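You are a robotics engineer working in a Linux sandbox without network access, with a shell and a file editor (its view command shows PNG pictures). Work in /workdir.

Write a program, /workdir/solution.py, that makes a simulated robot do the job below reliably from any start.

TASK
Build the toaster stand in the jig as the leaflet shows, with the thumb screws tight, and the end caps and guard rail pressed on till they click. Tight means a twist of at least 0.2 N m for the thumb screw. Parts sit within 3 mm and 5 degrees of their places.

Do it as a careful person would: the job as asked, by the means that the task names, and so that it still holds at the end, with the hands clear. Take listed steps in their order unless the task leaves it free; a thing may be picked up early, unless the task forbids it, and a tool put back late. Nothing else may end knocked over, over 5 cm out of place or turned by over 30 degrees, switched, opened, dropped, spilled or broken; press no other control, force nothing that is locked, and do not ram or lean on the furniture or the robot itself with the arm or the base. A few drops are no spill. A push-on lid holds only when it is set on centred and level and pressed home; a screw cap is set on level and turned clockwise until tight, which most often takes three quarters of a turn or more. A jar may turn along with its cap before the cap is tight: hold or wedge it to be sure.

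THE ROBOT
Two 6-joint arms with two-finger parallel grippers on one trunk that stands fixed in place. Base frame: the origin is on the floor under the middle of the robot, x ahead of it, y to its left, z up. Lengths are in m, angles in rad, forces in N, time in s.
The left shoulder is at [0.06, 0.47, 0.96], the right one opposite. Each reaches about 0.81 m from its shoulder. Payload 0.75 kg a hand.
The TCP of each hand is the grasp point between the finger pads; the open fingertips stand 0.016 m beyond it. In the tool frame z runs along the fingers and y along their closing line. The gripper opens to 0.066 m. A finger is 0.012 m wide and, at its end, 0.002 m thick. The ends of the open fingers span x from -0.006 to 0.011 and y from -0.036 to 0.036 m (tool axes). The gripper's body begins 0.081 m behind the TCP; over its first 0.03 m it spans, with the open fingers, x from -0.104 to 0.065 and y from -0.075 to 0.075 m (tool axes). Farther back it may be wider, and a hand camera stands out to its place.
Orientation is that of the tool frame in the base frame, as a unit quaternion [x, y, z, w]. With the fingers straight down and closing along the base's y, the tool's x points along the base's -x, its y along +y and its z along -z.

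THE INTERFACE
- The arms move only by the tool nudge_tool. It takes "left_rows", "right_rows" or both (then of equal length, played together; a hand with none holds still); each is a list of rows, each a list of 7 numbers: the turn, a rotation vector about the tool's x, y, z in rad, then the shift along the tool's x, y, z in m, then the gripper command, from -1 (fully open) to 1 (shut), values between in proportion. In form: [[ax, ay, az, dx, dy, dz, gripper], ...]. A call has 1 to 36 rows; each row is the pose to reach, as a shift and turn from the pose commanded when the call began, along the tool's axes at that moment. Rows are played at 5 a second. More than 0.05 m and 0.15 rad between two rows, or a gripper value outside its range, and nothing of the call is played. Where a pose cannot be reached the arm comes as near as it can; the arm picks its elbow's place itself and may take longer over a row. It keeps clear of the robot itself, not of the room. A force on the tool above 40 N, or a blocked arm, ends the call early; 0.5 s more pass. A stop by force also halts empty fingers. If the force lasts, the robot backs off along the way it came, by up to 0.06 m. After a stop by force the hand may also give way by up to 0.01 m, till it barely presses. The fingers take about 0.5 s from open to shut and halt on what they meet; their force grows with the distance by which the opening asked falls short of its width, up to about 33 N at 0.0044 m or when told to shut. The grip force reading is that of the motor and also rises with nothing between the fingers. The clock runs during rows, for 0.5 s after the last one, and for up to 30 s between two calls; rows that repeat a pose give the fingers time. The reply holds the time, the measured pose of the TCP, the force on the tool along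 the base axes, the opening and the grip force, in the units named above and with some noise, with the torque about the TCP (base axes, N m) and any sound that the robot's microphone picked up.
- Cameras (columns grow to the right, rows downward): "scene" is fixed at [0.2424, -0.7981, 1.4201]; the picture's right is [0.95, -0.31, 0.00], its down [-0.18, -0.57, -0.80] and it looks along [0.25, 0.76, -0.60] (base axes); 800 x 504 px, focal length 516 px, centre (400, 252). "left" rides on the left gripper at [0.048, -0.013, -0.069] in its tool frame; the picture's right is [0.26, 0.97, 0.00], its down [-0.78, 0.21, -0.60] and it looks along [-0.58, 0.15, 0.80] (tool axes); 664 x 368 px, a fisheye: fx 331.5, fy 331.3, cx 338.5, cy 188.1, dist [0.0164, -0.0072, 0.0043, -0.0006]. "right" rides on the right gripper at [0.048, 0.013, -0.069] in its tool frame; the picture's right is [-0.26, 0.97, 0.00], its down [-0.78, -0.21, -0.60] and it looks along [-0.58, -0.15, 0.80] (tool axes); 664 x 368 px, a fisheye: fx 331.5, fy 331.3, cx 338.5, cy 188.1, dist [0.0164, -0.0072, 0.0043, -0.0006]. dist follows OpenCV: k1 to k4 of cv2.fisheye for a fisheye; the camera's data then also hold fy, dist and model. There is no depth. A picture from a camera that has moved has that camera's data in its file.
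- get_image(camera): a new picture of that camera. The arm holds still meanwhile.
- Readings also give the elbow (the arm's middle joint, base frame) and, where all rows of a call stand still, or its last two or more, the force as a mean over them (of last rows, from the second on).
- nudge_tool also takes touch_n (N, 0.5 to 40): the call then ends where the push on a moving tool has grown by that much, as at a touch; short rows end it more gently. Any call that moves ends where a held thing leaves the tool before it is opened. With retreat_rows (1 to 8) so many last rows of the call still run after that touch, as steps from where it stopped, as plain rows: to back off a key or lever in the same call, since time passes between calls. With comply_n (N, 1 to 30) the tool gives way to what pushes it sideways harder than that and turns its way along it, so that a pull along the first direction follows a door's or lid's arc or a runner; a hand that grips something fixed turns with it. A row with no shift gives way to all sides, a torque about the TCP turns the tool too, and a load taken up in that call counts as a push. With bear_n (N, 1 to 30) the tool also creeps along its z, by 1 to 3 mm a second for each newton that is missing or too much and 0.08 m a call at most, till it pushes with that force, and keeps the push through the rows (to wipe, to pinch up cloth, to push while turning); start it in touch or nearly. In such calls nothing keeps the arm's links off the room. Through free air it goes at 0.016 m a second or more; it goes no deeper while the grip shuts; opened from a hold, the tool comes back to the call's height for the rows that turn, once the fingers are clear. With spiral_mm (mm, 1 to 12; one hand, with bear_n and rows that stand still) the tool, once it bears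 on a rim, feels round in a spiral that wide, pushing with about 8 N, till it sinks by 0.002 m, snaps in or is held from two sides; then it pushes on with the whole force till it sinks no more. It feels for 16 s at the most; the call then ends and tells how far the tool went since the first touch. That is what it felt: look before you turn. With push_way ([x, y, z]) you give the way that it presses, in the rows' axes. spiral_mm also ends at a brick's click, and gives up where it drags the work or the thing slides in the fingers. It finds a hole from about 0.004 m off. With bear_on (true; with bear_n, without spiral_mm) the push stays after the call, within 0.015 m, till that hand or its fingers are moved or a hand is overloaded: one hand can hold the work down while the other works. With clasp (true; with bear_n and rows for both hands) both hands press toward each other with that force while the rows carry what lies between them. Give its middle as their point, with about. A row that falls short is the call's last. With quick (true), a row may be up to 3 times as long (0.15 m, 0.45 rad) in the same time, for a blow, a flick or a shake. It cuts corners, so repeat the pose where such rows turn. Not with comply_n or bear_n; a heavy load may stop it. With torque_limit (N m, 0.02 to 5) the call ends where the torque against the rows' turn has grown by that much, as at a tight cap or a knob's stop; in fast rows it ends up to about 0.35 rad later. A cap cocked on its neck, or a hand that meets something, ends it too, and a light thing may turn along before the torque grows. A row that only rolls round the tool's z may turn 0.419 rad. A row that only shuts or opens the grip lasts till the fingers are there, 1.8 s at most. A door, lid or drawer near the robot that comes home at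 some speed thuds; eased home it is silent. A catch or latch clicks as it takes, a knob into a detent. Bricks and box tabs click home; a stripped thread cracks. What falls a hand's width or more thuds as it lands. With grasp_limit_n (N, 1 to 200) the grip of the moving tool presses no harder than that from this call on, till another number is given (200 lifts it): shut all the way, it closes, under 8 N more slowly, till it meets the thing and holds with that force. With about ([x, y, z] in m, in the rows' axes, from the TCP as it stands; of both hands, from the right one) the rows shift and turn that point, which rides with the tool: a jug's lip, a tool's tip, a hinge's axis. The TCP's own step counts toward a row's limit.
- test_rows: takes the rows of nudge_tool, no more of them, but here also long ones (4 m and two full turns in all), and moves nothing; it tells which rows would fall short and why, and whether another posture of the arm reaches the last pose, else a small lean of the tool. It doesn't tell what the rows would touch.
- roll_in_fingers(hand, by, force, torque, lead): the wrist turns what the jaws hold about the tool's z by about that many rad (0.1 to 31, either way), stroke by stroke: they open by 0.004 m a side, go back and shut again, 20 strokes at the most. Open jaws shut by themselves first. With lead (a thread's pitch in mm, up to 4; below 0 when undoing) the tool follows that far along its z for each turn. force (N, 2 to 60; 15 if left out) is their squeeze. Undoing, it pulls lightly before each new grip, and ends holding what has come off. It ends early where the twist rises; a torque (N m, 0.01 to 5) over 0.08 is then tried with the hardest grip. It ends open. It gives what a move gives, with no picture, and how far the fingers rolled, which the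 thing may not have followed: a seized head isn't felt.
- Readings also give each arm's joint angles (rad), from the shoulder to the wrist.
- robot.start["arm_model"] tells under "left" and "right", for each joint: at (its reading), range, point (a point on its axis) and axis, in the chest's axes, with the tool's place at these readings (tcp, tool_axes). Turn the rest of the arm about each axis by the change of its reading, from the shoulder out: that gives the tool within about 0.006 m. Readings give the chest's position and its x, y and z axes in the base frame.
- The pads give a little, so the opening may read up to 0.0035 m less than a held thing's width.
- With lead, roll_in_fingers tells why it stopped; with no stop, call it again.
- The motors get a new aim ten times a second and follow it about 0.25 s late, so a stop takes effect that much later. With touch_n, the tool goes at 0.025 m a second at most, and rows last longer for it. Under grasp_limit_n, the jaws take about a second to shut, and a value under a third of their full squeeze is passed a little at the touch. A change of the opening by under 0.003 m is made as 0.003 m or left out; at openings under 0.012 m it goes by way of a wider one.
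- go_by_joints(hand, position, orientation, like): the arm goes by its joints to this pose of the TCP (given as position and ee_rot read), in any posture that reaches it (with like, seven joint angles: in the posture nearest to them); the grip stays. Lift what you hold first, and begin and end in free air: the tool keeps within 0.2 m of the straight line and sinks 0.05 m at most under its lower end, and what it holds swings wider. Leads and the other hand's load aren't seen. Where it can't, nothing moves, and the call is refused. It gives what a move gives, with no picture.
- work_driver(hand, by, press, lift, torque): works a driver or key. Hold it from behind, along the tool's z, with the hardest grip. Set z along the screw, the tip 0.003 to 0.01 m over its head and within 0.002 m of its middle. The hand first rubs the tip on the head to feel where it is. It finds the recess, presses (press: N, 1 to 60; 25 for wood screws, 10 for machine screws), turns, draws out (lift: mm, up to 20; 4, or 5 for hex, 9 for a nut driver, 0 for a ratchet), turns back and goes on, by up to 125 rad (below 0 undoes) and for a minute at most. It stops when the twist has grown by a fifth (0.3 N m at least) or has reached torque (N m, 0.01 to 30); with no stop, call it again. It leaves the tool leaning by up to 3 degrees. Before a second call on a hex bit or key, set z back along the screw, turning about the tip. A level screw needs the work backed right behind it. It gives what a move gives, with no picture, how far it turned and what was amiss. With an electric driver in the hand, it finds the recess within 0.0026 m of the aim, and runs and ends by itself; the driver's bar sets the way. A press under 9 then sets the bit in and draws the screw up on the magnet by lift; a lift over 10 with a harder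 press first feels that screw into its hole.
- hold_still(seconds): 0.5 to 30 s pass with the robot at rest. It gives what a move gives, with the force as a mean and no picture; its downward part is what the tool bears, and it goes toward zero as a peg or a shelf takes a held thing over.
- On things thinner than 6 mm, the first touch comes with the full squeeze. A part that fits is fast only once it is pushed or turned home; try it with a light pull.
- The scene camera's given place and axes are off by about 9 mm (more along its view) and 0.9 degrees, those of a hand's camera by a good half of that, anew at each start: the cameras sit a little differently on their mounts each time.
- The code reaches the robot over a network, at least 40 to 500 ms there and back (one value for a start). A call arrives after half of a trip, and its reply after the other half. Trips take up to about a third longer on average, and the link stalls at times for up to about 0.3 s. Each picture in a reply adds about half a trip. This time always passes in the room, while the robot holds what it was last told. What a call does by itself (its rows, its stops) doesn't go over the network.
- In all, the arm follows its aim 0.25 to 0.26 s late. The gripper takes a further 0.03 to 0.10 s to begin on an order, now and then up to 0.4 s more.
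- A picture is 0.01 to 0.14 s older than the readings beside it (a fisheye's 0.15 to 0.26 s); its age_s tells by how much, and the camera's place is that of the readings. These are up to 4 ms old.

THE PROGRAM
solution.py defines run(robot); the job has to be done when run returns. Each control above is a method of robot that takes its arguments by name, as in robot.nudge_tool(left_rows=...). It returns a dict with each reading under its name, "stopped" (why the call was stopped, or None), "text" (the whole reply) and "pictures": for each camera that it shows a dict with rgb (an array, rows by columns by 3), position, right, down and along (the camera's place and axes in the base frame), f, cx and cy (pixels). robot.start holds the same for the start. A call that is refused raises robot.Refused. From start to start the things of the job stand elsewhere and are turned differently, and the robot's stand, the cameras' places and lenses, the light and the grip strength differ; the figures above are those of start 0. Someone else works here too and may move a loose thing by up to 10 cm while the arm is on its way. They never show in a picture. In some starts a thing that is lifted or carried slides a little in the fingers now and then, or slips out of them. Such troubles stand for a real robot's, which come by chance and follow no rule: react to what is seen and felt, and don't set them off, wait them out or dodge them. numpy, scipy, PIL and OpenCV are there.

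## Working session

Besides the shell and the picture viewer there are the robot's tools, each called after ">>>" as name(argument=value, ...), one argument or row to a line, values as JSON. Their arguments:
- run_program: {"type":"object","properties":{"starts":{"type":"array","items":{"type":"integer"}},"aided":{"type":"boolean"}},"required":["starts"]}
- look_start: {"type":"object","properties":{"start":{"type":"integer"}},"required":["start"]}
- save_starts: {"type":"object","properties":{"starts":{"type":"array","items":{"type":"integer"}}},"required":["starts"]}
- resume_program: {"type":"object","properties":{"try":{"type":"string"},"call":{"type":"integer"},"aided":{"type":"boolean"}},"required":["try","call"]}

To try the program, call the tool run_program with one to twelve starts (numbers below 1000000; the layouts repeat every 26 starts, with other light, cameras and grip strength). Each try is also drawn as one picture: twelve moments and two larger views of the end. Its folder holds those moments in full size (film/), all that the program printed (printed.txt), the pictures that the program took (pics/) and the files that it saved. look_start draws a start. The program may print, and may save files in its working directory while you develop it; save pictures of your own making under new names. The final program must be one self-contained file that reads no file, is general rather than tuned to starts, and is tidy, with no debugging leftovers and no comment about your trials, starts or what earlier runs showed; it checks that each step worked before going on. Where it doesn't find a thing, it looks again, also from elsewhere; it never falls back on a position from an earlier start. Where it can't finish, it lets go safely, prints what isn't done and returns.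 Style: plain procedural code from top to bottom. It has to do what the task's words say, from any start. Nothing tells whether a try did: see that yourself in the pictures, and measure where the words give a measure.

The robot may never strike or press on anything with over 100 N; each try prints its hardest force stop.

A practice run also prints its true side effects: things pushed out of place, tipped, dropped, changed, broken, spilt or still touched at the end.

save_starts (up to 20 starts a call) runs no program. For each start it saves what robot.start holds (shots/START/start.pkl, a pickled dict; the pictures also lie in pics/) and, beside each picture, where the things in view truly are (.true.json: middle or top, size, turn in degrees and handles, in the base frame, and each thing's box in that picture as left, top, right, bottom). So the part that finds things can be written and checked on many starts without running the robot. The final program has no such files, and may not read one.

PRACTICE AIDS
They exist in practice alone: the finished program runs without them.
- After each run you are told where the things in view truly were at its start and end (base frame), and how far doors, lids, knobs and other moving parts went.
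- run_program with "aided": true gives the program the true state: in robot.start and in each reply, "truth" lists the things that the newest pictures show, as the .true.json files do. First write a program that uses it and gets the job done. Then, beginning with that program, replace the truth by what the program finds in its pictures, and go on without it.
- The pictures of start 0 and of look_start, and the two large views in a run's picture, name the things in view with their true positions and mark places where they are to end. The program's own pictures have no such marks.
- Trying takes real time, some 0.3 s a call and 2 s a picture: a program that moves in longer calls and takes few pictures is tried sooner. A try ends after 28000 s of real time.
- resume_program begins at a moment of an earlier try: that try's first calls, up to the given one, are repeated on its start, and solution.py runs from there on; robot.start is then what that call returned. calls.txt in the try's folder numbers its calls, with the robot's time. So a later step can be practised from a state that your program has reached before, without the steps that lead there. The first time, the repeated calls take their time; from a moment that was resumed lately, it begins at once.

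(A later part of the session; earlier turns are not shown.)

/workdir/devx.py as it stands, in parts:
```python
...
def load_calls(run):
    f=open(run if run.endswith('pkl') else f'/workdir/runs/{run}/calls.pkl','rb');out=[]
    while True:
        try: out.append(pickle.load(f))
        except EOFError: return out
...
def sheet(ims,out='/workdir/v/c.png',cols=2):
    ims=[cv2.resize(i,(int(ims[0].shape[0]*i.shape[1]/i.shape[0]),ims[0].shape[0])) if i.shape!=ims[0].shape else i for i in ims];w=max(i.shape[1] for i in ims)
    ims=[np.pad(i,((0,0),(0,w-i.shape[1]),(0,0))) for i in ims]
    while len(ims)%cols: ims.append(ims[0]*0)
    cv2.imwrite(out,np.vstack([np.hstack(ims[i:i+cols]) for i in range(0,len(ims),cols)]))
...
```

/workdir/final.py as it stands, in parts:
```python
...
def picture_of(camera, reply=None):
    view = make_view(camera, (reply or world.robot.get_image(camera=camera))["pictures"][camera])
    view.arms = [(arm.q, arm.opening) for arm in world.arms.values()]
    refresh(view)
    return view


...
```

```bash
cd /workdir && cat t81.py t82.py L.sh; ls runs/039_start130 | head; ls runs/039_start130/pics | wc -l; ls runs/039_start130/ck | tr '\n' ' '; grep -n "mouth" runs/039_start130/printed.txt | head -40
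```

```text
# t81.py RUN ck a b [zoom] : raw + overlay crops round the held thing
import sys
exec(open('/workdir/final.py').read());exec(open('/workdir/devx.py').read())
def trace(*a): pass
def pixels_of(view, points): return project(view, (np.asarray(points) - view.pose[:3, 3]) @ view.pose[:3, :3])
run,ck,a,b=sys.argv[1],*map(int,sys.argv[2:5]);R=int(sys.argv[5]) if len(sys.argv)>5 else 70
resume(None,run,ck);C=load_calls(run);ims=[]
th=[x.held for x in world.arms.values() if x.held][0]
for i in range(ck+1,b+1):
    k,kw,r=C[i]
    if k!='get_image': take_reading(r);continue
    v=picture_of(kw['camera'],r);measure_things(v,landmarks()+[th])
    if i<a: continue
    u,w=pixels_of(v,middle_of(th.form,place(th))).astype(int);sc=400/(2*R)
    for im in (cv2.resize((255*(v.rgb[:,:,::-1]/255.)**.7).astype(np.uint8),None,fx=sc,fy=sc,interpolation=cv2.INTER_CUBIC),overlay(v,sc=sc)):
        im=np.pad(im,((400,400),(400,400),(0,0)));x,y=int(u*sc)+400,int(w*sc)+400
        im=im[max(y-200,0):y+200,max(x-200,0):x+200].copy();cv2.putText(im,f'{i} {v.camera}',(5,20),0,.6,(255,0,255),2);ims.append(cv2.resize(im,(400,400)))
sheet(ims[:8],cols=4)
# t82.py RUN ck a b : overlays with the checkpoint's state only moved by readings, landmarks fitted (no follow up)
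import sys
exec(open('/workdir/final.py').read());exec(open('/workdir/devx.py').read())
def trace(*a): pass
run,ck,a,b=sys.argv[1],*map(int,sys.argv[2:5])
resume(None,run,ck);C=load_calls(run);ims=[]
for i in range(ck+1,b+1):
    k,kw,r=C[i]
    if k!='get_image':
        take_reading(r)
        for arm in world.arms.values():
            if arm.held and arm.opening>arm.width+0.006: attach(arm.held,things_of('jig')[0]);loosen(arm.held,size_of(1.5,1.5),middle_of(arm.held.form,place(arm.held)));arm.held=None
        continue
    v=picture_of(kw['camera'],r);measure_things(v,landmarks()+[x.held for x in world.arms.values() if x.held])
    print(i,v.camera,{k.split()[0][:5]+k.split()[-1]:(round(f,2),c) for k,(f,c) in v.fits.items() if c>30})
    if i>=a: ims.append(cv2.resize(overlay(v,text=f'{i} {v.camera}'),(830,460),interpolation=cv2.INTER_AREA))
sheet(ims[:4],cols=2)
#!/bin/bash
# L.sh RUN from to [extra grep -v pattern]
awk -v a=$2 -v b=$3 '$1>=a && $1<=b' /workdir/runs/$1/log.txt | grep -v -E "bring|find | CK |doubt|${4:-@@@}" | sed -E 's/^([0-9]+) [0-9]+\/[0-9]+/\1/; s/ cross brace//; s/ thumb screw//' | cut -c1-${W:-125}
calls.pkl
calls.txt
ck
film
film.png
log.txt
printed.txt
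snap
solution.py
0
1022.pkl 1026.pkl 103.pkl 1045.pkl 1059.pkl 1071.pkl 1072.pkl 1080.pkl 1097.pkl 111.pkl 1110.pkl 1112.pkl 112.pkl 1150.pkl 1151.pkl 1197.pkl 1204.pkl 1223.pkl 1230.pkl 1239.pkl 1241.pkl 1258.pkl 1268.pkl 1275.pkl 1285.pkl 1286.pkl 1305.pkl 1314.pkl 1315.pkl 1343.pkl 1344.pkl 1375.pkl 1376.pkl 138.pkl 1403.pkl 1409.pkl 1427.pkl 1442.pkl 1449.pkl 1458.pkl 147.pkl 1470.pkl 1486.pkl 1487.pkl 1503.pkl 1512.pkl 1513.pkl 1527.pkl 1535.pkl 1549.pkl 1556.pkl 1568.pkl 1571.pkl 1585.pkl 1598.pkl 1601.pkl 161.pkl 1629.pkl 1643.pkl 1644.pkl 1662.pkl 1677.pkl 1678.pkl 1695.pkl 1704.pkl 1715.pkl 1726.pkl 1727.pkl 1746.pkl 1755.pkl 176.pkl 1762.pkl 1773.pkl 1775.pkl 179.pkl 1798.pkl 1807.pkl 1816.pkl 1829.pkl 1831.pkl 218.pkl 226.pkl 228.pkl 253.pkl 265.pkl 266.pkl 296.pkl 305.pkl 312.pkl 320.pkl 324.pkl 365.pkl 376.pkl 395.pkl 397.pkl 417.pkl 42.pkl 431.pkl 432.pkl 449.pkl 520.pkl 533.pkl 534.pkl 55.pkl 552.pkl 638.pkl 64.pkl 650.pkl 651.pkl 665.pkl 726.pkl 734.pkl 749.pkl 751.pkl 767.pkl 781.pkl 782.pkl 797.pkl 81.pkl 82.pkl 859.pkl 868.pkl 876.pkl 894.pkl 901.pkl 910.pkl 911.pkl 941.pkl 942.pkl 981.pkl 982.pkl ls: cannot access 'runs/039_start130/pics': No such file or directory
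```

```bash
cd /workdir && cat src/z_job.py src/m_fasten.py
```

```text
# ---------------------------------------------------------------- the job

EASY_REACH, NEAR_HOME = 0.764, 0.042
FARTHEST_SLIDE = np.array([0.064, 0.056, 0])
LARGE = ((("shelf", "frame"), 0.22), (("frame tray", "shelf tray", "small tray"), 0.07), (("brace", "rail"), 0.08))


def first_look():
    """Find the jig in the pictures of the start, or else in new ones; gives it and the pictures."""
    views = [picture_of(camera, world.robot.start) for camera in ("scene", *HANDS)]
    for view in views[1:]:
        measure_fingers(view)
    world.walls = [(shape([box(700, 0, 450, 900, 0, 1000 * TABLE + 230, "plain")]), np.eye(4))]
    for step in range(4):
        if jig_from(views) is not None:
            jig = add_thing("jig", jig_from(views), size_of((0.02, 0.02, 4), (20, 20, 0.1)))
            for view in views:
                take_sockets(view, jig)
            return jig, views
        for arm in world.arms.values():
            views += views_of(arm, (0.55, -0.15 * step * arm.sign, TABLE), 1, 0.35, 0.5, fit=False)
            park(arm)
        views.append(picture_of("scene"))
    raise Trouble("the jig is not to be seen")


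def find_large(jig, views, fresh):
    """Get to know the arms' errors from the jig in fresh pictures, and find the large things in all of them."""
    shown = [take_sockets(view, jig) for view in fresh]
    for view in [fresh[k] for k in np.argsort(shown)[::-1] if shown[k]] + fresh:
        measure_things(view, world.things)
    x, y, _ = jig.pose[:3, 3]
    for kinds, top in LARGE * 2:
        search_in(kinds, views, (0.22, y - 0.62, TABLE + 0.002), (x + 0.17, y + 0.62, TABLE + top), 0.005)


def find_small(jig, views):
    middle = jig.pose[:3, 3]
    search_in(["small tray"], views, middle + (-0.35, -0.25, 0.002), middle + (-0.06, 0.25, 0.07), 0.005)
    for kinds in (("cap", "screw"), ("hook",)):
        search_in(kinds, views, middle + (-0.33, -0.25, 0.002), middle + (-0.06, 0.25, 0.09), 0.0025)


def survey():
    """Look the table over, first from high above, and find the parts and their trays."""
    jig, _ = first_look()
    J, wide, close = jig.pose.copy(), [], []
    leaflet = (shape([box(300, 0, 140, 260, 0, 330, "plain")]), J)
    world.walls = [leaflet, (shape([box(0, 0, 400, 900, 0, 230, "plain")]), J)]
    park(world.arms["left"])
    for _ in range(3):
        fresh = []
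        for arm in reversed(world.arms.values()):
            for spot, count in (((-0.03, 0, 0.02), 2), ((-0.09, -0.36 * arm.sign, 0.06), 3)):
                fresh += views_of(arm, carry(J, spot), count, 0.3, 0.42, wide, 50 * DEG, fit=False)
            park(arm)
        fresh.append(picture_of("scene"))
        wide += fresh
        find_large(jig, wide, fresh)
        if not missing(kind for kinds, _ in LARGE for kind in kinds):
            break
    world.walls = [leaflet, (shape([box(-200, 0, 100, 220, 0, 65, "plain")]), J)]
    for ahead in (-0.2, -0.14):
        for arm in reversed(world.arms.values()):
            close += views_of(arm, carry(J, (ahead, -0.09 * arm.sign, 0.02)), 3, 0.19, 0.26, close, 55 * DEG)
            park(arm)
        find_small(jig, close + wide[:10])
        if not missing(SMALL):
            break
    world.walls, jig.home = [leaflet], jig.pose.copy()


def seek_round(kind, spot, count):
    """Look round a spot, on the shelf if that is there and on the table, for the missing things of a kind."""
    known, small, views, walls = len(things_of(kind)), kind in SMALL, [], world.walls
    reach, top, pitch = (0.15, 0.09, 0.0025) if small else (0.32, 0.24, 0.005)
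    levels = [place(shelf)[2, 3] + 0.004 for shelf in things_of("shelf")
              if shelf.done and gap_to(np.array([[*spot[:2], place(shelf)[2, 3], 0]]), shelf.form, place(shelf))[0] < 0.01]
    for level in (*levels, TABLE):
        target = np.array([*spot[:2], level + 0.02])
        if not small:
            world.walls = walls + [(shape([box(0, 0, 220, 220, -20, 1000 * np.ptp(FORMS[kind].corners[:, 2]), "plain")]), pose(target))]
        for arm in sorted(world.arms.values(), key=lambda arm: norm(arm.shoulder - target)):
            if len(views) < count and not arm.held:
                if not other_arm(arm).held:
                    park(other_arm(arm))
                views += views_of(arm, target, count - len(views), *((0.15, 0.25) if small else (0.3, 0.45)), views, 30 * DEG)
        world.walls = walls
        for view in views: snap(view)  #D
        if views:
            search_in([kind], views, target - (reach, reach, 0.018), target + (reach, reach, top), pitch)
        if len(things_of(kind)) > known:
            return True
        count += 3
    return False


def seek(kind, count=31):
    """Look at so many spots for a missing thing: where such things were lost or seemed to be, then all over the table."""
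    J, spots = place(things_of("jig")[0]), []
    hints = world.lost[::-1] + sorted(world.hints, key=lambda hint: -hint.merit)
    for hint in (middle_of(FORMS[kind], hint.pose) for hint in hints if hint.kind == kind):
        if len(spots) < 3 and all(norm(hint - spot) > 0.05 for spot in spots):
            spots.append(hint)
    first, world.hints = spots[0] if spots else carry(J, (-0.15, 0, 0)), []
    steps = itertools.product((-0.26, -0.14, 0.04, 0.22), np.arange(-3, 4) * 0.16) if kind in SMALL else [(-0.05, y) for y in (-0.35, 0, 0.35)]
    spots += sorted((carry(J, (x, y, 0)) for x, y in steps), key=lambda spot: norm((spot - first)[:2]))
    return any(seek_round(kind, spot, 4 if k < 3 else 3) for k, spot in enumerate(spots[:count]))


def mount(plan):
    """Set the held part into a seat and leave it there; it stays for good unless it is only lodged."""
    arm, seat, turns, clicks = plan.last.arm, plan.to.seat, plan.to.turns, world.clicks
    thing = arm.held
    set_in(arm, seat, turns)
    for_good = plan.way == "direct" or seat.kind == "cap" and world.clicks > clicks
    if for_good and seat.kind == "screw":
        start_thread(arm, seat)
    clicked = for_good and seat.kind in ("cap", "rail") and (world.clicks > clicks or press(arm, carry(arm.pose, PADS), (8, 14, 20, 26, 32)))
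    if seat.kind == "rail" and not clicked and has_gone_astray(arm, seat, turns):
        lift_off(arm, seat, turns)
        raise Trouble("it has slid off its bushes")
    glide(arm, arm.pose, free=False)
    let_go(arm, arm.width + 2 * plan.last.margin, seat.base)
    seat.fast = clicked
    if clicked:
        set_place(thing, goal_of(seat, turns), slack_of(thing, goal_of(seat, turns), 0.7), seat.base)
    elif not seen_in(arm, thing, seat, turns):
        raise Trouble("it is not in its seat")
    thing.lodged = True
    if for_good:
        note_seated(thing, seat, turns)


def note_seated(thing, seat, turns):
    seat.thing, seat.turns, seat.fast, thing.done = thing, turns, seat.fast or seat.kind not in RESTING, True
    attach(thing, seat.base)


def lies_astray(thing):
    """Whether a loose part lies where the stand would bar the way to it, or where the small tray may be pushed."""
    middle = middle_of(thing.form, place(thing))
    if thing.kind == "brace":
        return thing.parent is None and (abs(carry(inverse(things_of("jig")[0].pose), middle)[:2]) < (0.17, 0.205)).all()
    spots, pushed = [carry(inverse(tray.pose), middle) / MM for tray in things_of("small tray")], farthest_post()[1] > 0.045
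    return any(x > 88 or x > 55 and abs(y) > 178 or pushed and x < -28 and abs(y) < 185 for x, y, _ in spots)


def next_move(kind, seats, shunned):
    """The part that is easiest to move on, and the plan for it; a tight plan only if need be."""
    things = [arm.held for arm in world.arms.values() if arm.held]
    things = things or [each for each in things_of(kind) if not each.done and (seats or lies_astray(each) and each.moves < 2)]
    for world.boldness in (0, 0, 1, 2, 2):
        plans = [(plan_for(each, seats, shunned), each) for each in things]
        if any(plan for plan, _ in plans):
            return min([(plan, each) for plan, each in plans if plan], key=lambda pair: pair[0].cost)
    return None, None


def tell(name, trouble):
    """Print what has gone wrong with a part, but each thing only once."""
    trace("TROUBLE", trouble)  #D
    if (line := f"{name}: {trouble}") not in world.told:
        world.told.append(line)
        print(line)


def take_leg(thing, plan):
    if plan.way == "draw":
        draw_forth(thing, plan.first)
    elif plan.way == "rake":
        rake(thing, plan)
    elif not in_hand(thing):
        pick_up(thing, plan.first)
    elif plan.way == "hand over":
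        pass_over(thing, plan)
    elif plan.to.seat:
        mount(plan)
    else:
        put_down(plan.first.arm, plan.to.pose, plan.last.margin)


def move_parts(kind, seats):
    """Get one more part into one of these seats, or with no seats all stray parts onto their tray; False if none is seated."""
    shunned, troubles, in_vain, lost = [], 0, 0, len(world.lost)
    for _ in range(60):
        mark_point(kind)  #D
        plan, holders = None, [arm for arm in world.arms.values() if arm.held]
        try:
            if len(world.lost) > lost and not holders:
                seek_round(kind, middle_of(FORMS[kind], world.lost[-1].pose), 4)
                lost = len(world.lost)
            for thing, goal in itertools.product(things_of(kind), ways_into(seats)):
                if not thing.done and not in_hand(thing) and misfit(goal.seat, place(thing)) < 1:
                    note_seated(thing, goal.seat, min(ways_into([goal.seat]), key=lambda way: norm(way.pose - place(thing))).turns)
                    return True
            in_vain *= bool(holders)
            plan, thing = next_move(kind, seats, shunned) if in_vain < (3 if kind in SMALL else 5) else (None, None)
            trace("PLAN", *((thing.name, plan_text(thing, plan), world.boldness) if plan else ["none"]))  #D
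            if plan:
                take_leg(thing, plan)
                if thing.done:
                    return True
            elif holders:
                set_aside(holders[0])
                in_vain = -1
                raise Trouble("it cannot be set in as it is held")
            elif missing([kind]) and seek(kind, 31 if seats else 7):
                lost = len(world.lost)
            else:
                break
        except Trouble as trouble:
            tell(seats[0].name if len(seats) == 1 else kind, trouble)
            troubles, in_vain = troubles + 1, in_vain + 1
            if plan and (not holders or plan.way == "hand over"):
                shunned.append(plan.last if holders else plan.first)
            if troubles > 13:
                break
    return False


def try_thrice(name, action, *arguments):
    """Do something, up to three times if it goes wrong; False if it never works."""
    for _ in range(3):
        try:
            mark_point(action.__name__)  #D
            action(*arguments)
            return True
        except Trouble as trouble:
            tell(name, trouble)
    return False


def fasten(seat):
    return seat.fast or try_thrice(seat.name, tighten if seat.kind == "screw" else press_on_top, seat)


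def draw_shelf():
    if missing(["shelf"]) and not seek("shelf"):
        raise Trouble("it is not to be seen")
    shelf = things_of("shelf")[0]
    for world.boldness in range(3):
        plan = drawing_plan(shelf, [place(shelf), drawn_forth(place(shelf))])
        if plan:
            trace("PLAN", plan_text(shelf, plan), world.boldness)  #D
            return draw_forth(shelf, plan.first)


def clear_the_way():
    """Move what the stand would bar the way to: the shelf is drawn forth, stray parts go back onto their trays."""
    try_thrice("shelf", draw_shelf)
    for kind in ("brace", *SMALL):
        move_parts(kind, [])


def way_from(point, arm):
    return (true_shoulder(arm) - point) * (1, 1, 0)


def nearer_arm(point):
    return min(world.arms.values(), key=lambda arm: norm(way_from(point, arm)))


def farthest_post():
    """The post that is farthest from both arms, and by how much it is beyond easy reach."""
    posts = carry(things_of("jig")[0].pose, SOCKETS)
    distances = [norm(way_from(post, nearer_arm(post))) for post in posts]
    return posts[np.argmax(distances)], max(distances) - EASY_REACH


def bring_within_reach():
    """If a post is beyond easy reach, the nearer arm draws the jig toward itself; it may push the trays a little."""
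    jig = things_of("jig")[0]
    arm = nearer_arm(jig.home[:3, 3])
    for _ in range(3):
        (post, excess), gone = farthest_post(), (jig.pose - jig.home)[:3, 3]
        way = unit(unit(way_from(post, arm)) + 2 * unit(jig.pose[:3, :3] @ (-POST_X, -arm.sign * FRAME_Y, 0)))
        shift = np.clip(gone + 1.2 * (norm(way_from(post, arm)) - EASY_REACH) * way, -FARTHEST_SLIDE, FARTHEST_SLIDE) - gone
        trace("excess", excess / MM, gone / MM, shift / MM)  #D
        if excess < 0.01 or norm(shift) < 0.005:
            return
        slide_jig(arm, shift)


def put_jig_back():
    """Slide the jig back if it has been drawn far from its place; sideways alone, if that is enough."""
    jig = things_of("jig")[0]
    for shares in ((0, 0.9, 0), (0.3, 0.9, 0), (0.5, 0.9, 0), None):
        way = (jig.home - jig.pose)[:3, 3]
        trace("from home", way / MM, yaw_of(jig.pose) / DEG)  #D
        if norm(way) < NEAR_HOME:
            return
        if not shares:
            raise Trouble("it does not go back to its place")
        slide_jig(nearer_arm(jig.home[:3, 3]), way * shares)


def build():
    """Take the steps of the leaflet in their order, as far as they succeed."""
    for kind in DEPTHS:
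        if not any(seat.kind == kind for seat in world.seats):
            world.seats += seats_for(kind)
        if kind in ("screw", "cap") and not mounted("rail"):
            try_thrice("jig", bring_within_reach)
        seats = [seat for seat in world.seats if seat.kind == kind]
        for _ in seats:
            free = [seat for seat in seats if not seat.thing]
            if free and not move_parts(kind, free if kind == "hook" else free[:1]):
                return False
            if not all(fasten(seat) for seat in seats if seat.thing):
                return False
    return True


def inspect():
    """Look the finished stand over; a seat whose part is not in it counts as free again."""
    shelf, views = mounted("shelf")[0], []
    for arm in world.arms.values():
        views += views_of(arm, carry(place(shelf), (POCKET_X * MM, -0.05 * arm.sign, 0)), 1, 0.2, 0.3, lowest=20 * DEG)
        park(arm)
    for seat in [seat for seat in world.seats if seat.kind == "hook"]:
        thing = seat.thing
        if not any(shows(view, thing) and view.fits[thing.name][0] > 0.68 for view in views):
            arm = min(world.arms.values(), key=lambda arm: norm(arm.shoulder - place(thing)[:3, 3]))
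            if not seen_in(arm, thing, seat, seat.turns):
                seat.thing, seat.fast, thing.done = None, False, False
    return all(seat.thing for seat in world.seats)


def stand_clear():
    for arm in [*world.arms.values()] * 2:
        try:
            if arm.held:
                set_aside(arm)
            park(arm)
        except Trouble as trouble:
            tell(f"{arm.name} hand", trouble)


def report():
    undone = [seat.name + (" (not fast)" if seat.thing else "") for seat in world.seats if not (seat.thing and seat.fast)]
    undone += [f"{kind} step" for kind in DEPTHS if not any(seat.kind == kind for seat in world.seats)]
    print("Not done: " + ", ".join(undone) if undone else "The toaster stand is built.")


def run(robot):
    set_up(robot)
    try:
        survey()
        clear_the_way()
        for _ in range(3):
            if build() and inspect():
                break
        try_thrice("jig", put_jig_back)
    except Trouble as trouble:
        print(trouble)
    stand_clear()
    report()


# ---------------------------------------------------------------- screws

KNOB, KNOB_MARGIN, STROKE_STEP, PITCH, TIGHT = 0.0252, 0.006, 6 * DEG, 0.001, 0.2


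def screw_frame(seat):
    """The seat of a screw, with the base's axes as far as the shelf is level."""
    T = goal_of(seat)
    return pose(T[:3, 3], axes_from(T[:3, 2], Y))


def stroke_poses(seat, grip, angles, height):
    return np.array([screw_frame(seat) @ pose(height * Z, turn(angle * Z)) @ grip for angle in angles])


def stroke_costs(arm, tools, screw):
    """How hard it is to have the open hand at each of a row of poses on a knob."""
    gaps = room_gap(hand_at(arm, tools, np.full(len(tools), KNOB + 2 * KNOB_MARGIN)), obstacles([screw]))
    return reach_cost(arm, 0, tools, raised(tools, 0.006), backed(tools, 0.02)) + 2 * ramp(gaps, 7 * MM, 0) + 9 * (gaps < 2 * MM)


def stroke_plan(arm, seat):
    """The grip on a knob and the angles, clockwise, of the stroke that turns it fastest and with most ease."""
    angles, best = -np.arange(81) * STROKE_STEP, Record(merit=0)
    for grip, _, cost in pinches((0, 0, 21), X, -Z, KNOB / MM, range(-85, 86, 5), [7, 11]):
        tools = stroke_poses(seat, grip, angles, 0)
        costs = stroke_costs(arm, tools, seat.thing) + cost
        swings = np.abs(np.diff(readings_for(arm, tools), axis=0)).max(1)
        for first in range(60):
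            for last in range(first + 1, first + 21):
                if max(costs[first], costs[last]) > 5 or swings[last - 1] > 0.4:
                    break
                merit = (last - first) / (1 + costs[first:last + 1].max()) / (4 + 1.2 * np.maximum(swings[first:last], 0.15).sum())
                if merit > best.merit:
                    best = Record(merit=merit, arm=arm, grip=grip, angles=angles[first:last + 1])
    return best


def swing(arm, poses, grip):
    """Shut or open the fingers, then go briskly through some poses; gives the twist about the upright at the end."""
    arm.grip = grip
    aims = aims_for(arm, paced(arm, readings_for(arm, poses), 2))
    return play(arm, np.vstack([arm.aim, aims, aims[-1]]), free=grip < 1, quick=True)[arm.name + "_wrist_torque"][2]


def start_thread(arm, seat):
    """Turn a screw that has just been set in, as far as the hand comes with it."""
    axis = screw_frame(seat)
    tools = np.array([turned(arm.pose, -k * STROKE_STEP * axis[:3, 2], axis[:3, 3]) for k in range(21)])
    q = readings_for(arm, tools)
    easy = (stroke_costs(arm, tools, arm.held) < 4) & (gap_between(arm, q) > 0.02)
    count = np.cumprod(easy[1:] & (np.abs(np.diff(q, axis=0)).max(1) < 0.4)).sum()
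    if count:
        follow(arm, paced(arm, readings_for(arm, raised(tools[:count + 1], -2 * MM))), free=False)
    seat.turned = count * STROKE_STEP


def return_stroke(arm, poses):
    swing(arm, poses[::-1], grip_for(KNOB + 2 * KNOB_MARGIN))
    across, along = off_target(arm, poses[0], [PADS], poses[0][:3, 2])
    if across > 2 * MM or abs(along) > 2.5 * MM:
        approach(arm, poses[0], 0, 1.2 * MM)


def twist_borne(arm, poses):
    """The most twist that the shut fingers put on a knob, over what the same steps take with open fingers."""
    felt = []
    for grip in (arm.grip, 1.0):
        felt.append([swing(arm, poses[k:k + 2], grip) for k in range(len(poses) - 1)])
        return_stroke(arm, poses)
    trace("twists", np.array(felt) * 10)  #D
    return np.max(np.subtract(felt[1], felt[0]))


def tighten(seat):
    """Turn a screw stroke by stroke till it is down and the fingers, at their hardest grip, slip on its knob."""
    screw = seat.thing
    plan = max((stroke_plan(arm, seat) for arm in world.arms.values()), key=lambda each: each.merit)
    if not plan.merit:
        raise Trouble("it is out of reach")
    arm, twists = plan.arm, []
    trace("stroke", arm.name, plan.merit, plan.angles[[0, -1]] / DEG, np.arccos(-plan.grip[2, 2]) / DEG)  #D

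    def poses():
        return stroke_poses(seat, plan.grip, plan.angles, max(RESTING["screw"] - PITCH * seat.turned / (2 * np.pi), 0))

    if gap_between(arm, readings_for(arm, poses())).min() < FAR:
        park(other_arm(arm))
    arm.grip = grip_for(KNOB + 2 * KNOB_MARGIN)
    go_to(arm, backed(poses()[0], BACK_OFF))
    look_at(arm.name, screw)
    if not (approach(arm, poses()[0], 0.02, 1.5 * MM) and approach(arm, poses()[0], 0, 1.2 * MM)):
        let_go(arm, KNOB + 2 * KNOB_MARGIN)
        raise Trouble("the fingers do not get to its knob")
    down, twist = 2 * np.pi * RESTING["screw"] / PITCH, 0
    for last in max(seat.turned, down) + np.array([1.2, 2.5, 4, 7]):
        for _ in range(200):
            if seat.turned > last:
                break
            twists.append(swing(arm, raised(poses(), -1.5 * MM), 1.0))
            seat.turned += np.ptp(plan.angles)
            return_stroke(arm, poses())
            if len(twists) > 4 and min(twists[-2:]) > np.median(twists) + TIGHT:
                break
        trace("turned", seat.turned / 2 / np.pi, np.array(twists[-8:]) * 10, np.median(twists or [0]))  #D
        twist = twist_borne(arm, poses()[:6])
        if twist > TIGHT + 0.03:
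            break
    glide(arm, backed(arm.pose, BACK_OFF))
    unsettle_stand()
    set_place(screw, raised(goal_of(seat), 0.003), size_of(1, (0.5, 0.5, 3)), seat.base)
    for watcher, far in ((arm, 0.16), (other_arm(arm), 0.2), (arm, 0.25)):
        if go_to_see(watcher, carry(goal_of(seat), (0, 0, 0.014)), 0.1, far, [carry(goal_of(seat), (0, 0, 0.2))], 10 * DEG):
            view = look_at(watcher.name, screw)
            trace("down?", view.fits[screw.name], height_over(screw, goal_of(seat)) / MM, twist, snap(view))  #D
            if shows(view, screw) and height_over(screw, goal_of(seat)) < 1.5 * MM:
                break
    else:
        seat.turned = down * (1 - height_over(screw, goal_of(seat)) / RESTING["screw"])
        raise Trouble("it has not gone down")
    if twist < TIGHT:
        raise Trouble("it is not felt to be tight")
    seat.fast = True


# ---------------------------------------------------------------- push fits

def press(arm, point, forces):
    """Bear down on a point harder and harder till it clicks; the aims allow for the give of the joints."""
    q, clicks, height = arm.q, world.clicks, arm.pose[2, 3]
    give = give_under(arm, -Z, point)
    for force in forces:
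        aim = np.clip(aims_for(arm, q[None])[0] + force * give, LOW - 0.1, HIGH)
        reply = play(arm, np.linspace(arm.aim, aim, 4)[[1, 2, 3, 3]], free=False)
        rd(arm, "press %d sunk %.1f" % (force, (height - arm.pose[2, 3]) / MM))  #D
        if world.clicks > clicks or reply["stopped"] or arm.pose[2, 3] < height - 7 * MM:
            break
    follow(arm, [arm.q, arm.q], free=False)
    unsettle_stand()
    return world.clicks > clicks


def press_on_top(seat):
    """Press a part home with the tips of the shut fingers."""
    thing = seat.thing
    top = np.array([0, 0, thing.form.high[2]])
    azimuths = range(0, 180, 10) if seat.kind == "cap" else range(-40, 41, 10)
    tilts = range(-80, 81, 10) if seat.kind == "cap" else (-75, -65, -55, 55, 65, 75)
    tools = place(thing) @ [grip for a in azimuths for grip, _, _ in pinches(top / MM, turn(a * DEG * Z) @ X, -Z, 0, tilts, [12])]
    options = []
    for arm in world.arms.values():
        touching = tools.copy()
        for _ in range(12):
            touching[room_gap(hand_at(arm, touching, np.zeros(len(tools))), [(thing.form, place(thing))]) < 0, 2, 3] += MM
        costs = reach_cost(arm, 0, touching, raised(touching, 0.02), raised(touching, -0.03)) + RANDOM.random(len(tools))
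        costs += room_cost(arm, raised(touching, -2 * MM), np.full(len(tools), -2 * MARGINS[-1]), 0.02, obstacles([thing]))[0]
        options.append((costs.min(), arm, touching[costs.argmin()]))
    cost, arm, T = min(options, key=lambda option: option[0])
    if not np.isfinite(cost):
        raise Trouble("it is out of reach")
    arm.grip, grip = 1.0, inverse(place(thing)) @ T
    go_to(arm, raised(T, 0.02))
    look_at(arm.name, thing)
    T = place(thing) @ grip
    bring(arm, raised(T, 0.004), [PADS], -Z, 1.2 * MM, 3)
    glide(arm, raised(T, -0.003), speed=0.15, free=False)
    seat.fast = press(arm, carry(place(thing), top), (15, 22, 29, 35, 40))
    glide(arm, raised(T, 0.03), free=False)
    if not seat.fast:
        raise Trouble("it has not clicked")
```

```bash
cd /workdir && W=150 ./L.sh 039_start130 859 1030 "sink|wiggled| view " | head -120; grep -h "mouth" runs/039_*/log.txt | awk '{print $1,$3,$4,$5,$6}' | wc -l
```

```text
859 down? (0.86 65) -0.60 0.50 
859 PLAN cap 16 direct 3.71 r t50 az90 m9 [ 0  6 19] -> r t50 az0 m9 [ 0  6 19] back right end cap 0
861 before cap 16 (0.96 50) 
863 before cap 16 (0.94 55) 
866 shut 20.8 of 21.8
867 lifted 20.8
868 held 0.86 108.0 [0.0 -0.0 0.0 -0.0 -0.0 -0.2] op 20.8
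868 mouth [0.0 8.3]
868 PLAN cap 16 stop 6.18 r t50 az91 m5 [ 0 -4  0] -> r t41 az122 m5 [ 0 -4  0]  0
871 held 0.90 83.0 [-0.0 179.1 -0.5 -46.1 0.0 12.3] op 20.7
871 mouth [0.0 0.0]
876 put down (0.32 52) 
876 TROUBLE it has rolled away
886 PLAN cap 18 direct 3.83 r t50 az1 m9 [-6  0 19] -> r t50 az0 m9 [-6  0 19] back right end cap 0
888 before cap 18 (0.97 59) 
890 before cap 18 (0.86 92) 
892 shut 20.7 of 21.8
893 lifted 20.7
894 held 0.86 106.0 [-0.0 -0.0 0.0 -0.1 -0.0 -0.1] op 20.7
894 mouth [0.0 8.8]
894 PLAN cap 18 stop 4.55 r t50 az0 m5 [-5  0  0] -> r t40 az100 m9 [-5  0  0]  0
896 held 0.91 82.0 [115.3 -1.7 -137.4 -12.6 40.3 -12.9] op 20.7
896 mouth [0.0 0.0]
901 put down (0.93 43) 
901 PLAN cap 18 direct 2.56 r t27 az-81 m9 [-8  0 18] -> r t60 az0 m9 [-8  0 18] back right end cap 0
904 before cap 18 (0.97 43) 
906 before cap 18 (0.97 66) 
908 shut 20.7 of 21.8
909 lifted 20.7
910 held 0.96 83.0 [-0.0 0.0 -0.0 0.1 -0.0 -0.1] op 20.7
910 mouth [0.0 0.0]
910 PLAN cap 18 direct 1.86 r t28 az-81 m5 [-7  0 17] -> r t59 az-0 m9 [-7  0 17] back right end cap 0
914 held 0.83 91.0 [-0.3 -1.6 -0.4 0.2 -0.2 -0.9] op 20.7
914 mouth [0.0 0.0]
923 held 0.81 97.0 [-0.5 -2.3 -0.4 0.1 -0.3 -1.3] op 20.7
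923 mouth [0.0 0.0]
933 held 0.87 102.0 [-0.4 -3.3 -0.3 2.1 -0.2 -0.0] op 20.7
933 mouth [0.0 0.0]
941 TROUBLE it does not go in
941 PLAN cap 18 direct 1.70 r t55 az-0 m5 [-7  0 19] -> r t55 az-0 m9 [-7  0 19] back right end cap 0
945 held 0.81 99.0 [-0.4 -5.4 -0.9 1.6 -0.2 -0.0] op 20.7
945 mouth [0.0 0.0]
957 held 0.83 100.0 [-0.7 -5.6 -1.1 0.0 -0.3 -1.1] op 20.7
957 mouth [0.0 0.0]
969 held 0.82 99.0 [-0.2 -5.5 -0.7 0.9 -0.2 -0.4] op 20.7
969 mouth [0.0 0.0]
981 TROUBLE it does not go in
981 PLAN cap 18 direct 1.71 r t55 az1 m5 [-7  0 20] -> r t55 az0 m9 [-7  0 20] back right end cap 0
986 held 0.82 102.0 [-0.2 -5.6 -0.6 2.4 -0.2 0.6] op 20.7
986 mouth [0.0 0.0]
997 held 0.80 98.0 [-0.4 -5.6 -0.9 1.1 -0.3 0.2] op 20.7
997 mouth [0.0 0.0]
1011 held 0.85 95.0 [0.3 -5.8 -0.5 2.8 -0.7 0.4] op 20.7
1011 mouth [0.0 0.0]
1022 TROUBLE it does not go in
1022 PLAN none
1026 TROUBLE it cannot be set in as it is held
158
```

```bash
cd /workdir && grep -n "CAP_MOUTH" -A3 src/b_forms.py | head -30; grep -n '"cap"' src/b_forms.py; for r in runs/039_*; do echo $r $(grep "mouth" $r/log.txt | sed -E 's/.*mouth //' | tr -d '\n'); done | cut -c1-420
```

```text
134:CAP_MOUTH = shape([mark(oblong(0, 0, 8, 8, 0), -Z)], 0.8)
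135-FINGER_HULLS = {side: shape(finger_pieces(side)) for side in SIDES}
136-FINGER_LINES = {side: shape(finger_lines(side), 0.5) for side in SIDES}
7:SMALL = ("cap", "screw", "hook")
123:    "cap": shape([box(0, 0, 10.9, 10.9, 0, 18, "teal"), mark(oblong(0, 0, 8, 8, 0), -Z)], 0.8),
runs/039_start106 [0.0 -20.2][0.0 -16.4][0.0 -19.1][0.0 -9.9][0.0 2.5][6.9 0.0][2.6 0.0][0.0 -16.3][0.0 -12.3][0.0 -7.5][0.0 0.0][0.0 -8.8]
runs/039_start112 [0.0 -32.5][0.0 -30.2][0.0 -21.7][0.0 -20.0][0.0 0.0][0.0 0.0][0.0 0.0][0.0 -26.7][0.0 -25.1][0.0 -18.1][0.0 -11.4]
runs/039_start130 [0.0 8.3][0.0 0.0][0.0 8.8][0.0 0.0][0.0 0.0][0.0 0.0][0.0 0.0][0.0 0.0][0.0 0.0][0.0 0.0][0.0 0.0][0.0 0.0][0.0 0.0][0.0 0.0][0.0 7.8][0.0 0.0][0.0 14.0][2.9 0.0][0.0 0.0][0.0 10.9][0.0 0.0][0.0 0.0][0.0 0.0][0.0 0.0][0.0 0.0][0.0 0.0][0.0 0.0][0.0 0.0][0.0 0.0][0.0 0.0][0.0 11.7][0.0 0.0][0.0 0.0][0.0 0.0][0.0 0.0][0.0 0.0][0.0 0.0][0.0 0.0][0.0 0.0][0.0 0.0][0.0 0.0][0.0 0.0][0.0 0.0][0.0 0.0][0.
runs/039_start140 [0.0 -19.1][0.0 -9.9][0.0 0.0][0.0 0.0][0.0 -9.4][0.0 -8.7][0.0 -10.1][0.0 -7.5]
runs/039_start142 [0.0 -28.5][0.0 -24.2][0.0 -14.0][0.0 -13.7]
runs/039_start147 [0.0 -27.0][0.0 -14.5][0.0 -3.2][0.0 -14.5][0.0 0.0][0.0 0.0][0.0 -12.4][0.0 -9.1][0.0 -19.0][0.0 -22.9]
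runs/039_start148 [0.0 -27.4][0.0 -22.0][0.0 -18.2][0.0 -8.2][0.0 0.0][0.0 0.0][0.0 0.0][0.0 0.0][0.0 0.0][0.0 0.0][0.0 -24.0][0.0 -19.5][0.0 -26.4][0.0 -27.5]
runs/039_start149
runs/039_start150 [0.0 -27.4][0.0 -23.8][0.0 -23.2][0.0 -23.6][0.0 -17.5][0.0 0.0][0.0 0.0][0.0 -12.5][0.0 -13.3][0.0 -29.1][0.0 -29.7]
runs/039_start153
runs/039_start155 [0.0 -30.2][0.0 -28.9][0.0 -15.6][0.0 -5.9][0.0 0.0][0.0 0.0][0.0 -24.4][0.0 -26.2][0.0 -20.4][0.0 -23.7]
runs/039_start163 [0.0 -29.4][0.0 -21.3][0.0 -19.1][0.0 -19.8][0.0 -27.8][0.0 -28.1][0.0 -28.4][0.0 -28.0][0.0 -19.4][0.0 -14.6][-31.3 0.0][0.0 -32.5]
```

```bash
cd /workdir && cat > t90.py <<'E'
# t90.py RUN calls... : raw pictures (zoomed centre) 
import sys
exec(open('/workdir/final.py').read());exec(open('/workdir/devx.py').read())
run=sys.argv[1];C=load_calls(run);ims=[]
for i in map(int,sys.argv[2:]):
    k,kw,r=C[i]
    print(i,k,kw if k=='get_image' else '')
    if k!='get_image': continue
    v=picture_of.__globals__['np'].array(r['pictures'][kw['camera']]['rgb'])
    im=v[:,:,::-1].copy();im=cv2.resize(im,None,fx=1.3,fy=1.3,interpolation=cv2.INTER_CUBIC)
    cv2.putText(im,f'{i}',(5,20),0,.6,(255,0,255),2);ims.append(im)
sheet(ims,cols=2)
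E
python t90.py 039_start130 861 863 868 894; grep -n "def sheet" -A10 devx.py; grep -n "def load_calls" -A10 devx.py
```

```text
861 get_image {'camera': 'right'}
863 get_image {'camera': 'right'}
868 get_image {'camera': 'right'}
894 get_image {'camera': 'right'}
70:def sheet(ims,out='/workdir/v/c.png',cols=2):
71-    ims=[cv2.resize(i,(int(ims[0].shape[0]*i.shape[1]/i.shape[0]),ims[0].shape[0])) if i.shape!=ims[0].shape else i for i in ims];w=max(i.shape[1] for i in ims)
72-    ims=[np.pad(i,((0,0),(0,w-i.shape[1]),(0,0))) for i in ims]
73-    while len(ims)%cols: ims.append(ims[0]*0)
74-    cv2.imwrite(out,np.vstack([np.hstack(ims[i:i+cols]) for i in range(0,len(ims),cols)]))
75-def errs(a):
76-    e=a.errors;return f'off {e[:6]/DEG} give {e[6:12]/DEG} shift {e[12:15]/MM} drift {e[15:18]/DEG} {e[18:]/MM}'
77-def which_start():
78-    import os,re
79-    return int(re.search(r'start(\d+)',os.getcwd()).group(1))
80-
18:def load_calls(run):
19-    f=open(run if run.endswith('pkl') else f'/workdir/runs/{run}/calls.pkl','rb');out=[]
20-    while True:
21-        try: out.append(pickle.load(f))
22-        except EOFError: return out
23-def notes(r): return [l for l in r['text'].split('\n') if not any(k in l for k in('_position','_ee_rot','force:','_torque','_opening','angles','_elbow','chest','time:','allow'))]
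24-def rz(a): return turn(Z*a*DEG)
25-def tool(az=0,tilt=0,roll=0): return rz(az)@turn(-Y*tilt*DEG)@np.diag([-1.,1,-1])@rz(-roll)
26-def truth_things(truth):
27-    ts=truth['things'] if isinstance(truth,dict) else truth
28-    return ts
```

View /workdir/v/c.png

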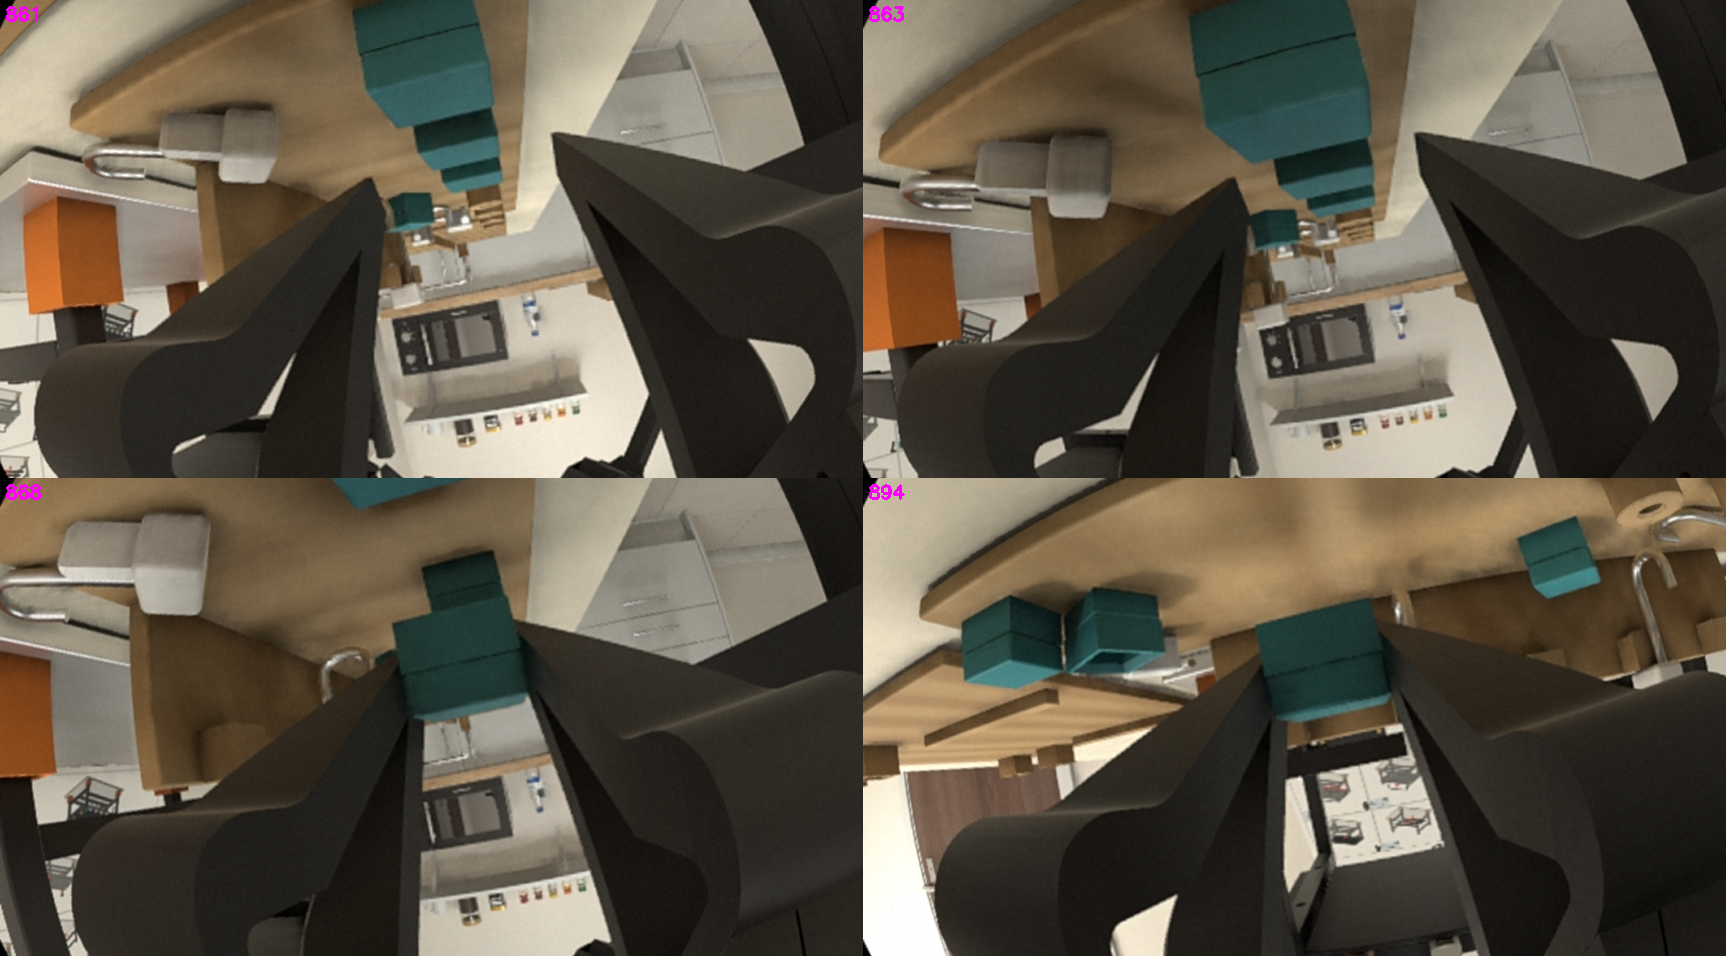

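```bash
cd /workdir && grep -n "def lay_on" -A42 src/*.py | cut -d- -f3- | cut -c1-170; grep -n "def resume" -A22 devx.py; grep -n "def variants" -A22 src/*.py | cut -d- -f3-; ls runs | grep -E '^03[4-8]' | tr '\n' ' '
```

```text
src/e_world.py:188:def lay_on(views, form, T, spread, blockers):
    """Lay a shape on the edges of pictures, from a pose with a known spread.

    Gives the step from that pose, what the edges tell of it, how well they fit (0 to 1) and the points' count.
    """
    def outlines(step, spacing):
        pieces = blockers and joined(gather([(form, moved(T, step))] * bool(len(form.planes))), blockers)
        lines = [outline(view, form, moved(T, step), pieces, view.hulls, spacing) for view in views]
        return [(view, line) for view, line in zip(views, lines) if len(line.index) > 5]

    step = np.zeros(6)
    seen = outlines(step, 4)
    if not seen:
        return step, np.zeros((6, 6)), 0.0, 0
    rates = np.vstack([line.rate for _, line in seen])
    doubt = np.sqrt(((rates @ spread) * rates).sum(1).mean())
    if doubt > 2.5:
        sparse = outlines(step, 4 * max(1, len(rates) / 150))
        step = search([(view, line, np.eye(6)) for view, line in sparse], spread, 3000 if doubt > 8 else 1200)
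        seen = outlines(step, 4)
        if not seen:
            return step, np.zeros((6, 6)), 0.0, 0
        rates = np.vstack([line.rate for _, line in seen])
    for view, line in seen:
        find_edges(view, line, 6)
    edges = Record(found=np.vstack([line.found for _, line in seen]),
                   strength=np.vstack([line.strength for _, line in seen]))
    begun = step
    for blur in (2.5, 2.5, 2, 2, 1.5, 1.5, 1, 1, 0.8, 0.8):
        aim, weight = pull_of(edges, rates @ (step - begun), min(blur, 0.8 + doubt))
        told = rates.T @ (rates * weight[:, None]) / (1 + blur ** 2)
        pull = rates.T @ (weight * (aim + rates @ begun)) / (1 + blur ** 2)
        step = spread @ np.linalg.solve(np.eye(6) + told @ spread, pull)
    rims = np.concatenate([line.rim for _, line in seen])
    return step, told, float(np.average(weight, weights=np.where(rims, 1, 0.4)) / 0.8), len(weight)


def refresh(view):
    """Place the view's camera and the arms as they were when it was taken, by what is known now."""
    for arm, (q, opening) in zip(world.arms.values(), view.arms):
        set_joints(arm, q)
        arm.opening = opening
    view.pose, view.hulls = place(world.cameras[view.camera]), arm_hulls()
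124:def resume(robot,run,call):
125-    fs=_forms();fs[('R',)]=robot
126-    class U(pickle.Unpickler):
127-        def persistent_load(s,k): return fs[tuple(k)]
128-    vars(world).update(U(open(f'/workdir/runs/{run}/ck/{call}.pkl','rb')).load())
129-    for t in world.things: vars(t).setdefault("moves",0);vars(t).setdefault("combed",0)
130-    vars(world).setdefault("hints",[]);vars(world).setdefault("told",[])
131-    if robot is not None: robot.n=call
132-def DEBUG(kind,e,good): trace('find',kind,'*' if good else '-',middle_of(FORMS[kind],e.pose)*1000,'tilt',np.arccos(e.pose[2,2])/DEG,'fit',e.fit,'hue',e.hue,'n',e.count)
133-
134-def rd(arm,label=''):
135-    r=world.reading;n=arm.name
136-    trace(label,'p',arm.pose[:3,3]*1000,'F',np.array(r.get(n+'_mean force',r[n+'_force'])),'T*10',np.array(r[n+'_wrist_torque'])*10,'op',arm.opening*1000,'ff',r[n+'_finger_force'],'lag',(arm.aim-arm.q)*1000)
137-def dev_build(kinds):
138-    for kind in kinds:
139-        if not any(seat.kind == kind for seat in world.seats): world.seats += seats_for(kind)
140-        skip=[];seats=[s for s in world.seats if s.kind==kind]
141-        for _ in range(COUNTS[kind]+1):
142-            for s in seats:
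143-                if s.thing and s.name not in skip:
144-                    trace('DONE',s.name,fasten(s));skip.append(s.name)
145-            free=[s for s in seats if not s.thing and s.name not in skip]
146-            if not free: break
src/i_find.py:179:def variants(kind, T):
    """Poses in which a thing looks much as in this one."""
    if kind in ("frame", "shelf"):
        return [T @ pose(R=turn(np.pi * Z))]
    if "tray" in kind:
        return [turned(T, np.pi * Z, middle_of(FORMS[kind], T))]
    if kind == "cap":
        quarters = [X, -X, Y, -Y, 2 * X]
        return [turned(T, T[:3, :3] @ axis * np.pi / 2, middle_of(FORMS[kind], T)) for axis in quarters]
    return []


def rough_scores(kind, views, T, blockers, shifts):
    """How well a pose lies on the pictures' edges after each of some shifts."""
    pieces, scores = joined(gather([(FORMS[kind], T)]), blockers), np.zeros(len(shifts))
    for view in views:
        line = outline(view, FORMS[kind], T, pieces, view.hulls, 5)
        scores += map_score(view, line, line.pixels + np.tensordot(shifts, line.slope, (1, 2)), 2) - 0.15 * len(line.index)
    return scores


def best_pose(kind, views, poses, count, likely=()):
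    """Of several poses of a thing at one place, the one that fits the pictures best; the likely ones are all tried."""
034_start89 034_start91 034_start93 035_start100 035_start101 035_start102 035_start103 035_start111 035_start90 035_start94 035_start95 035_start96 035_start97 035_start98 035_start99 036_start101 036_start90 036_start91 036_start94 036_start95 036_start98 037_start91 038_start106 038_start112 038_start114 038_start116 038_start120 038_start121 038_start122 038_start123 038_start124 038_start127 038_start129 038_start137 
```

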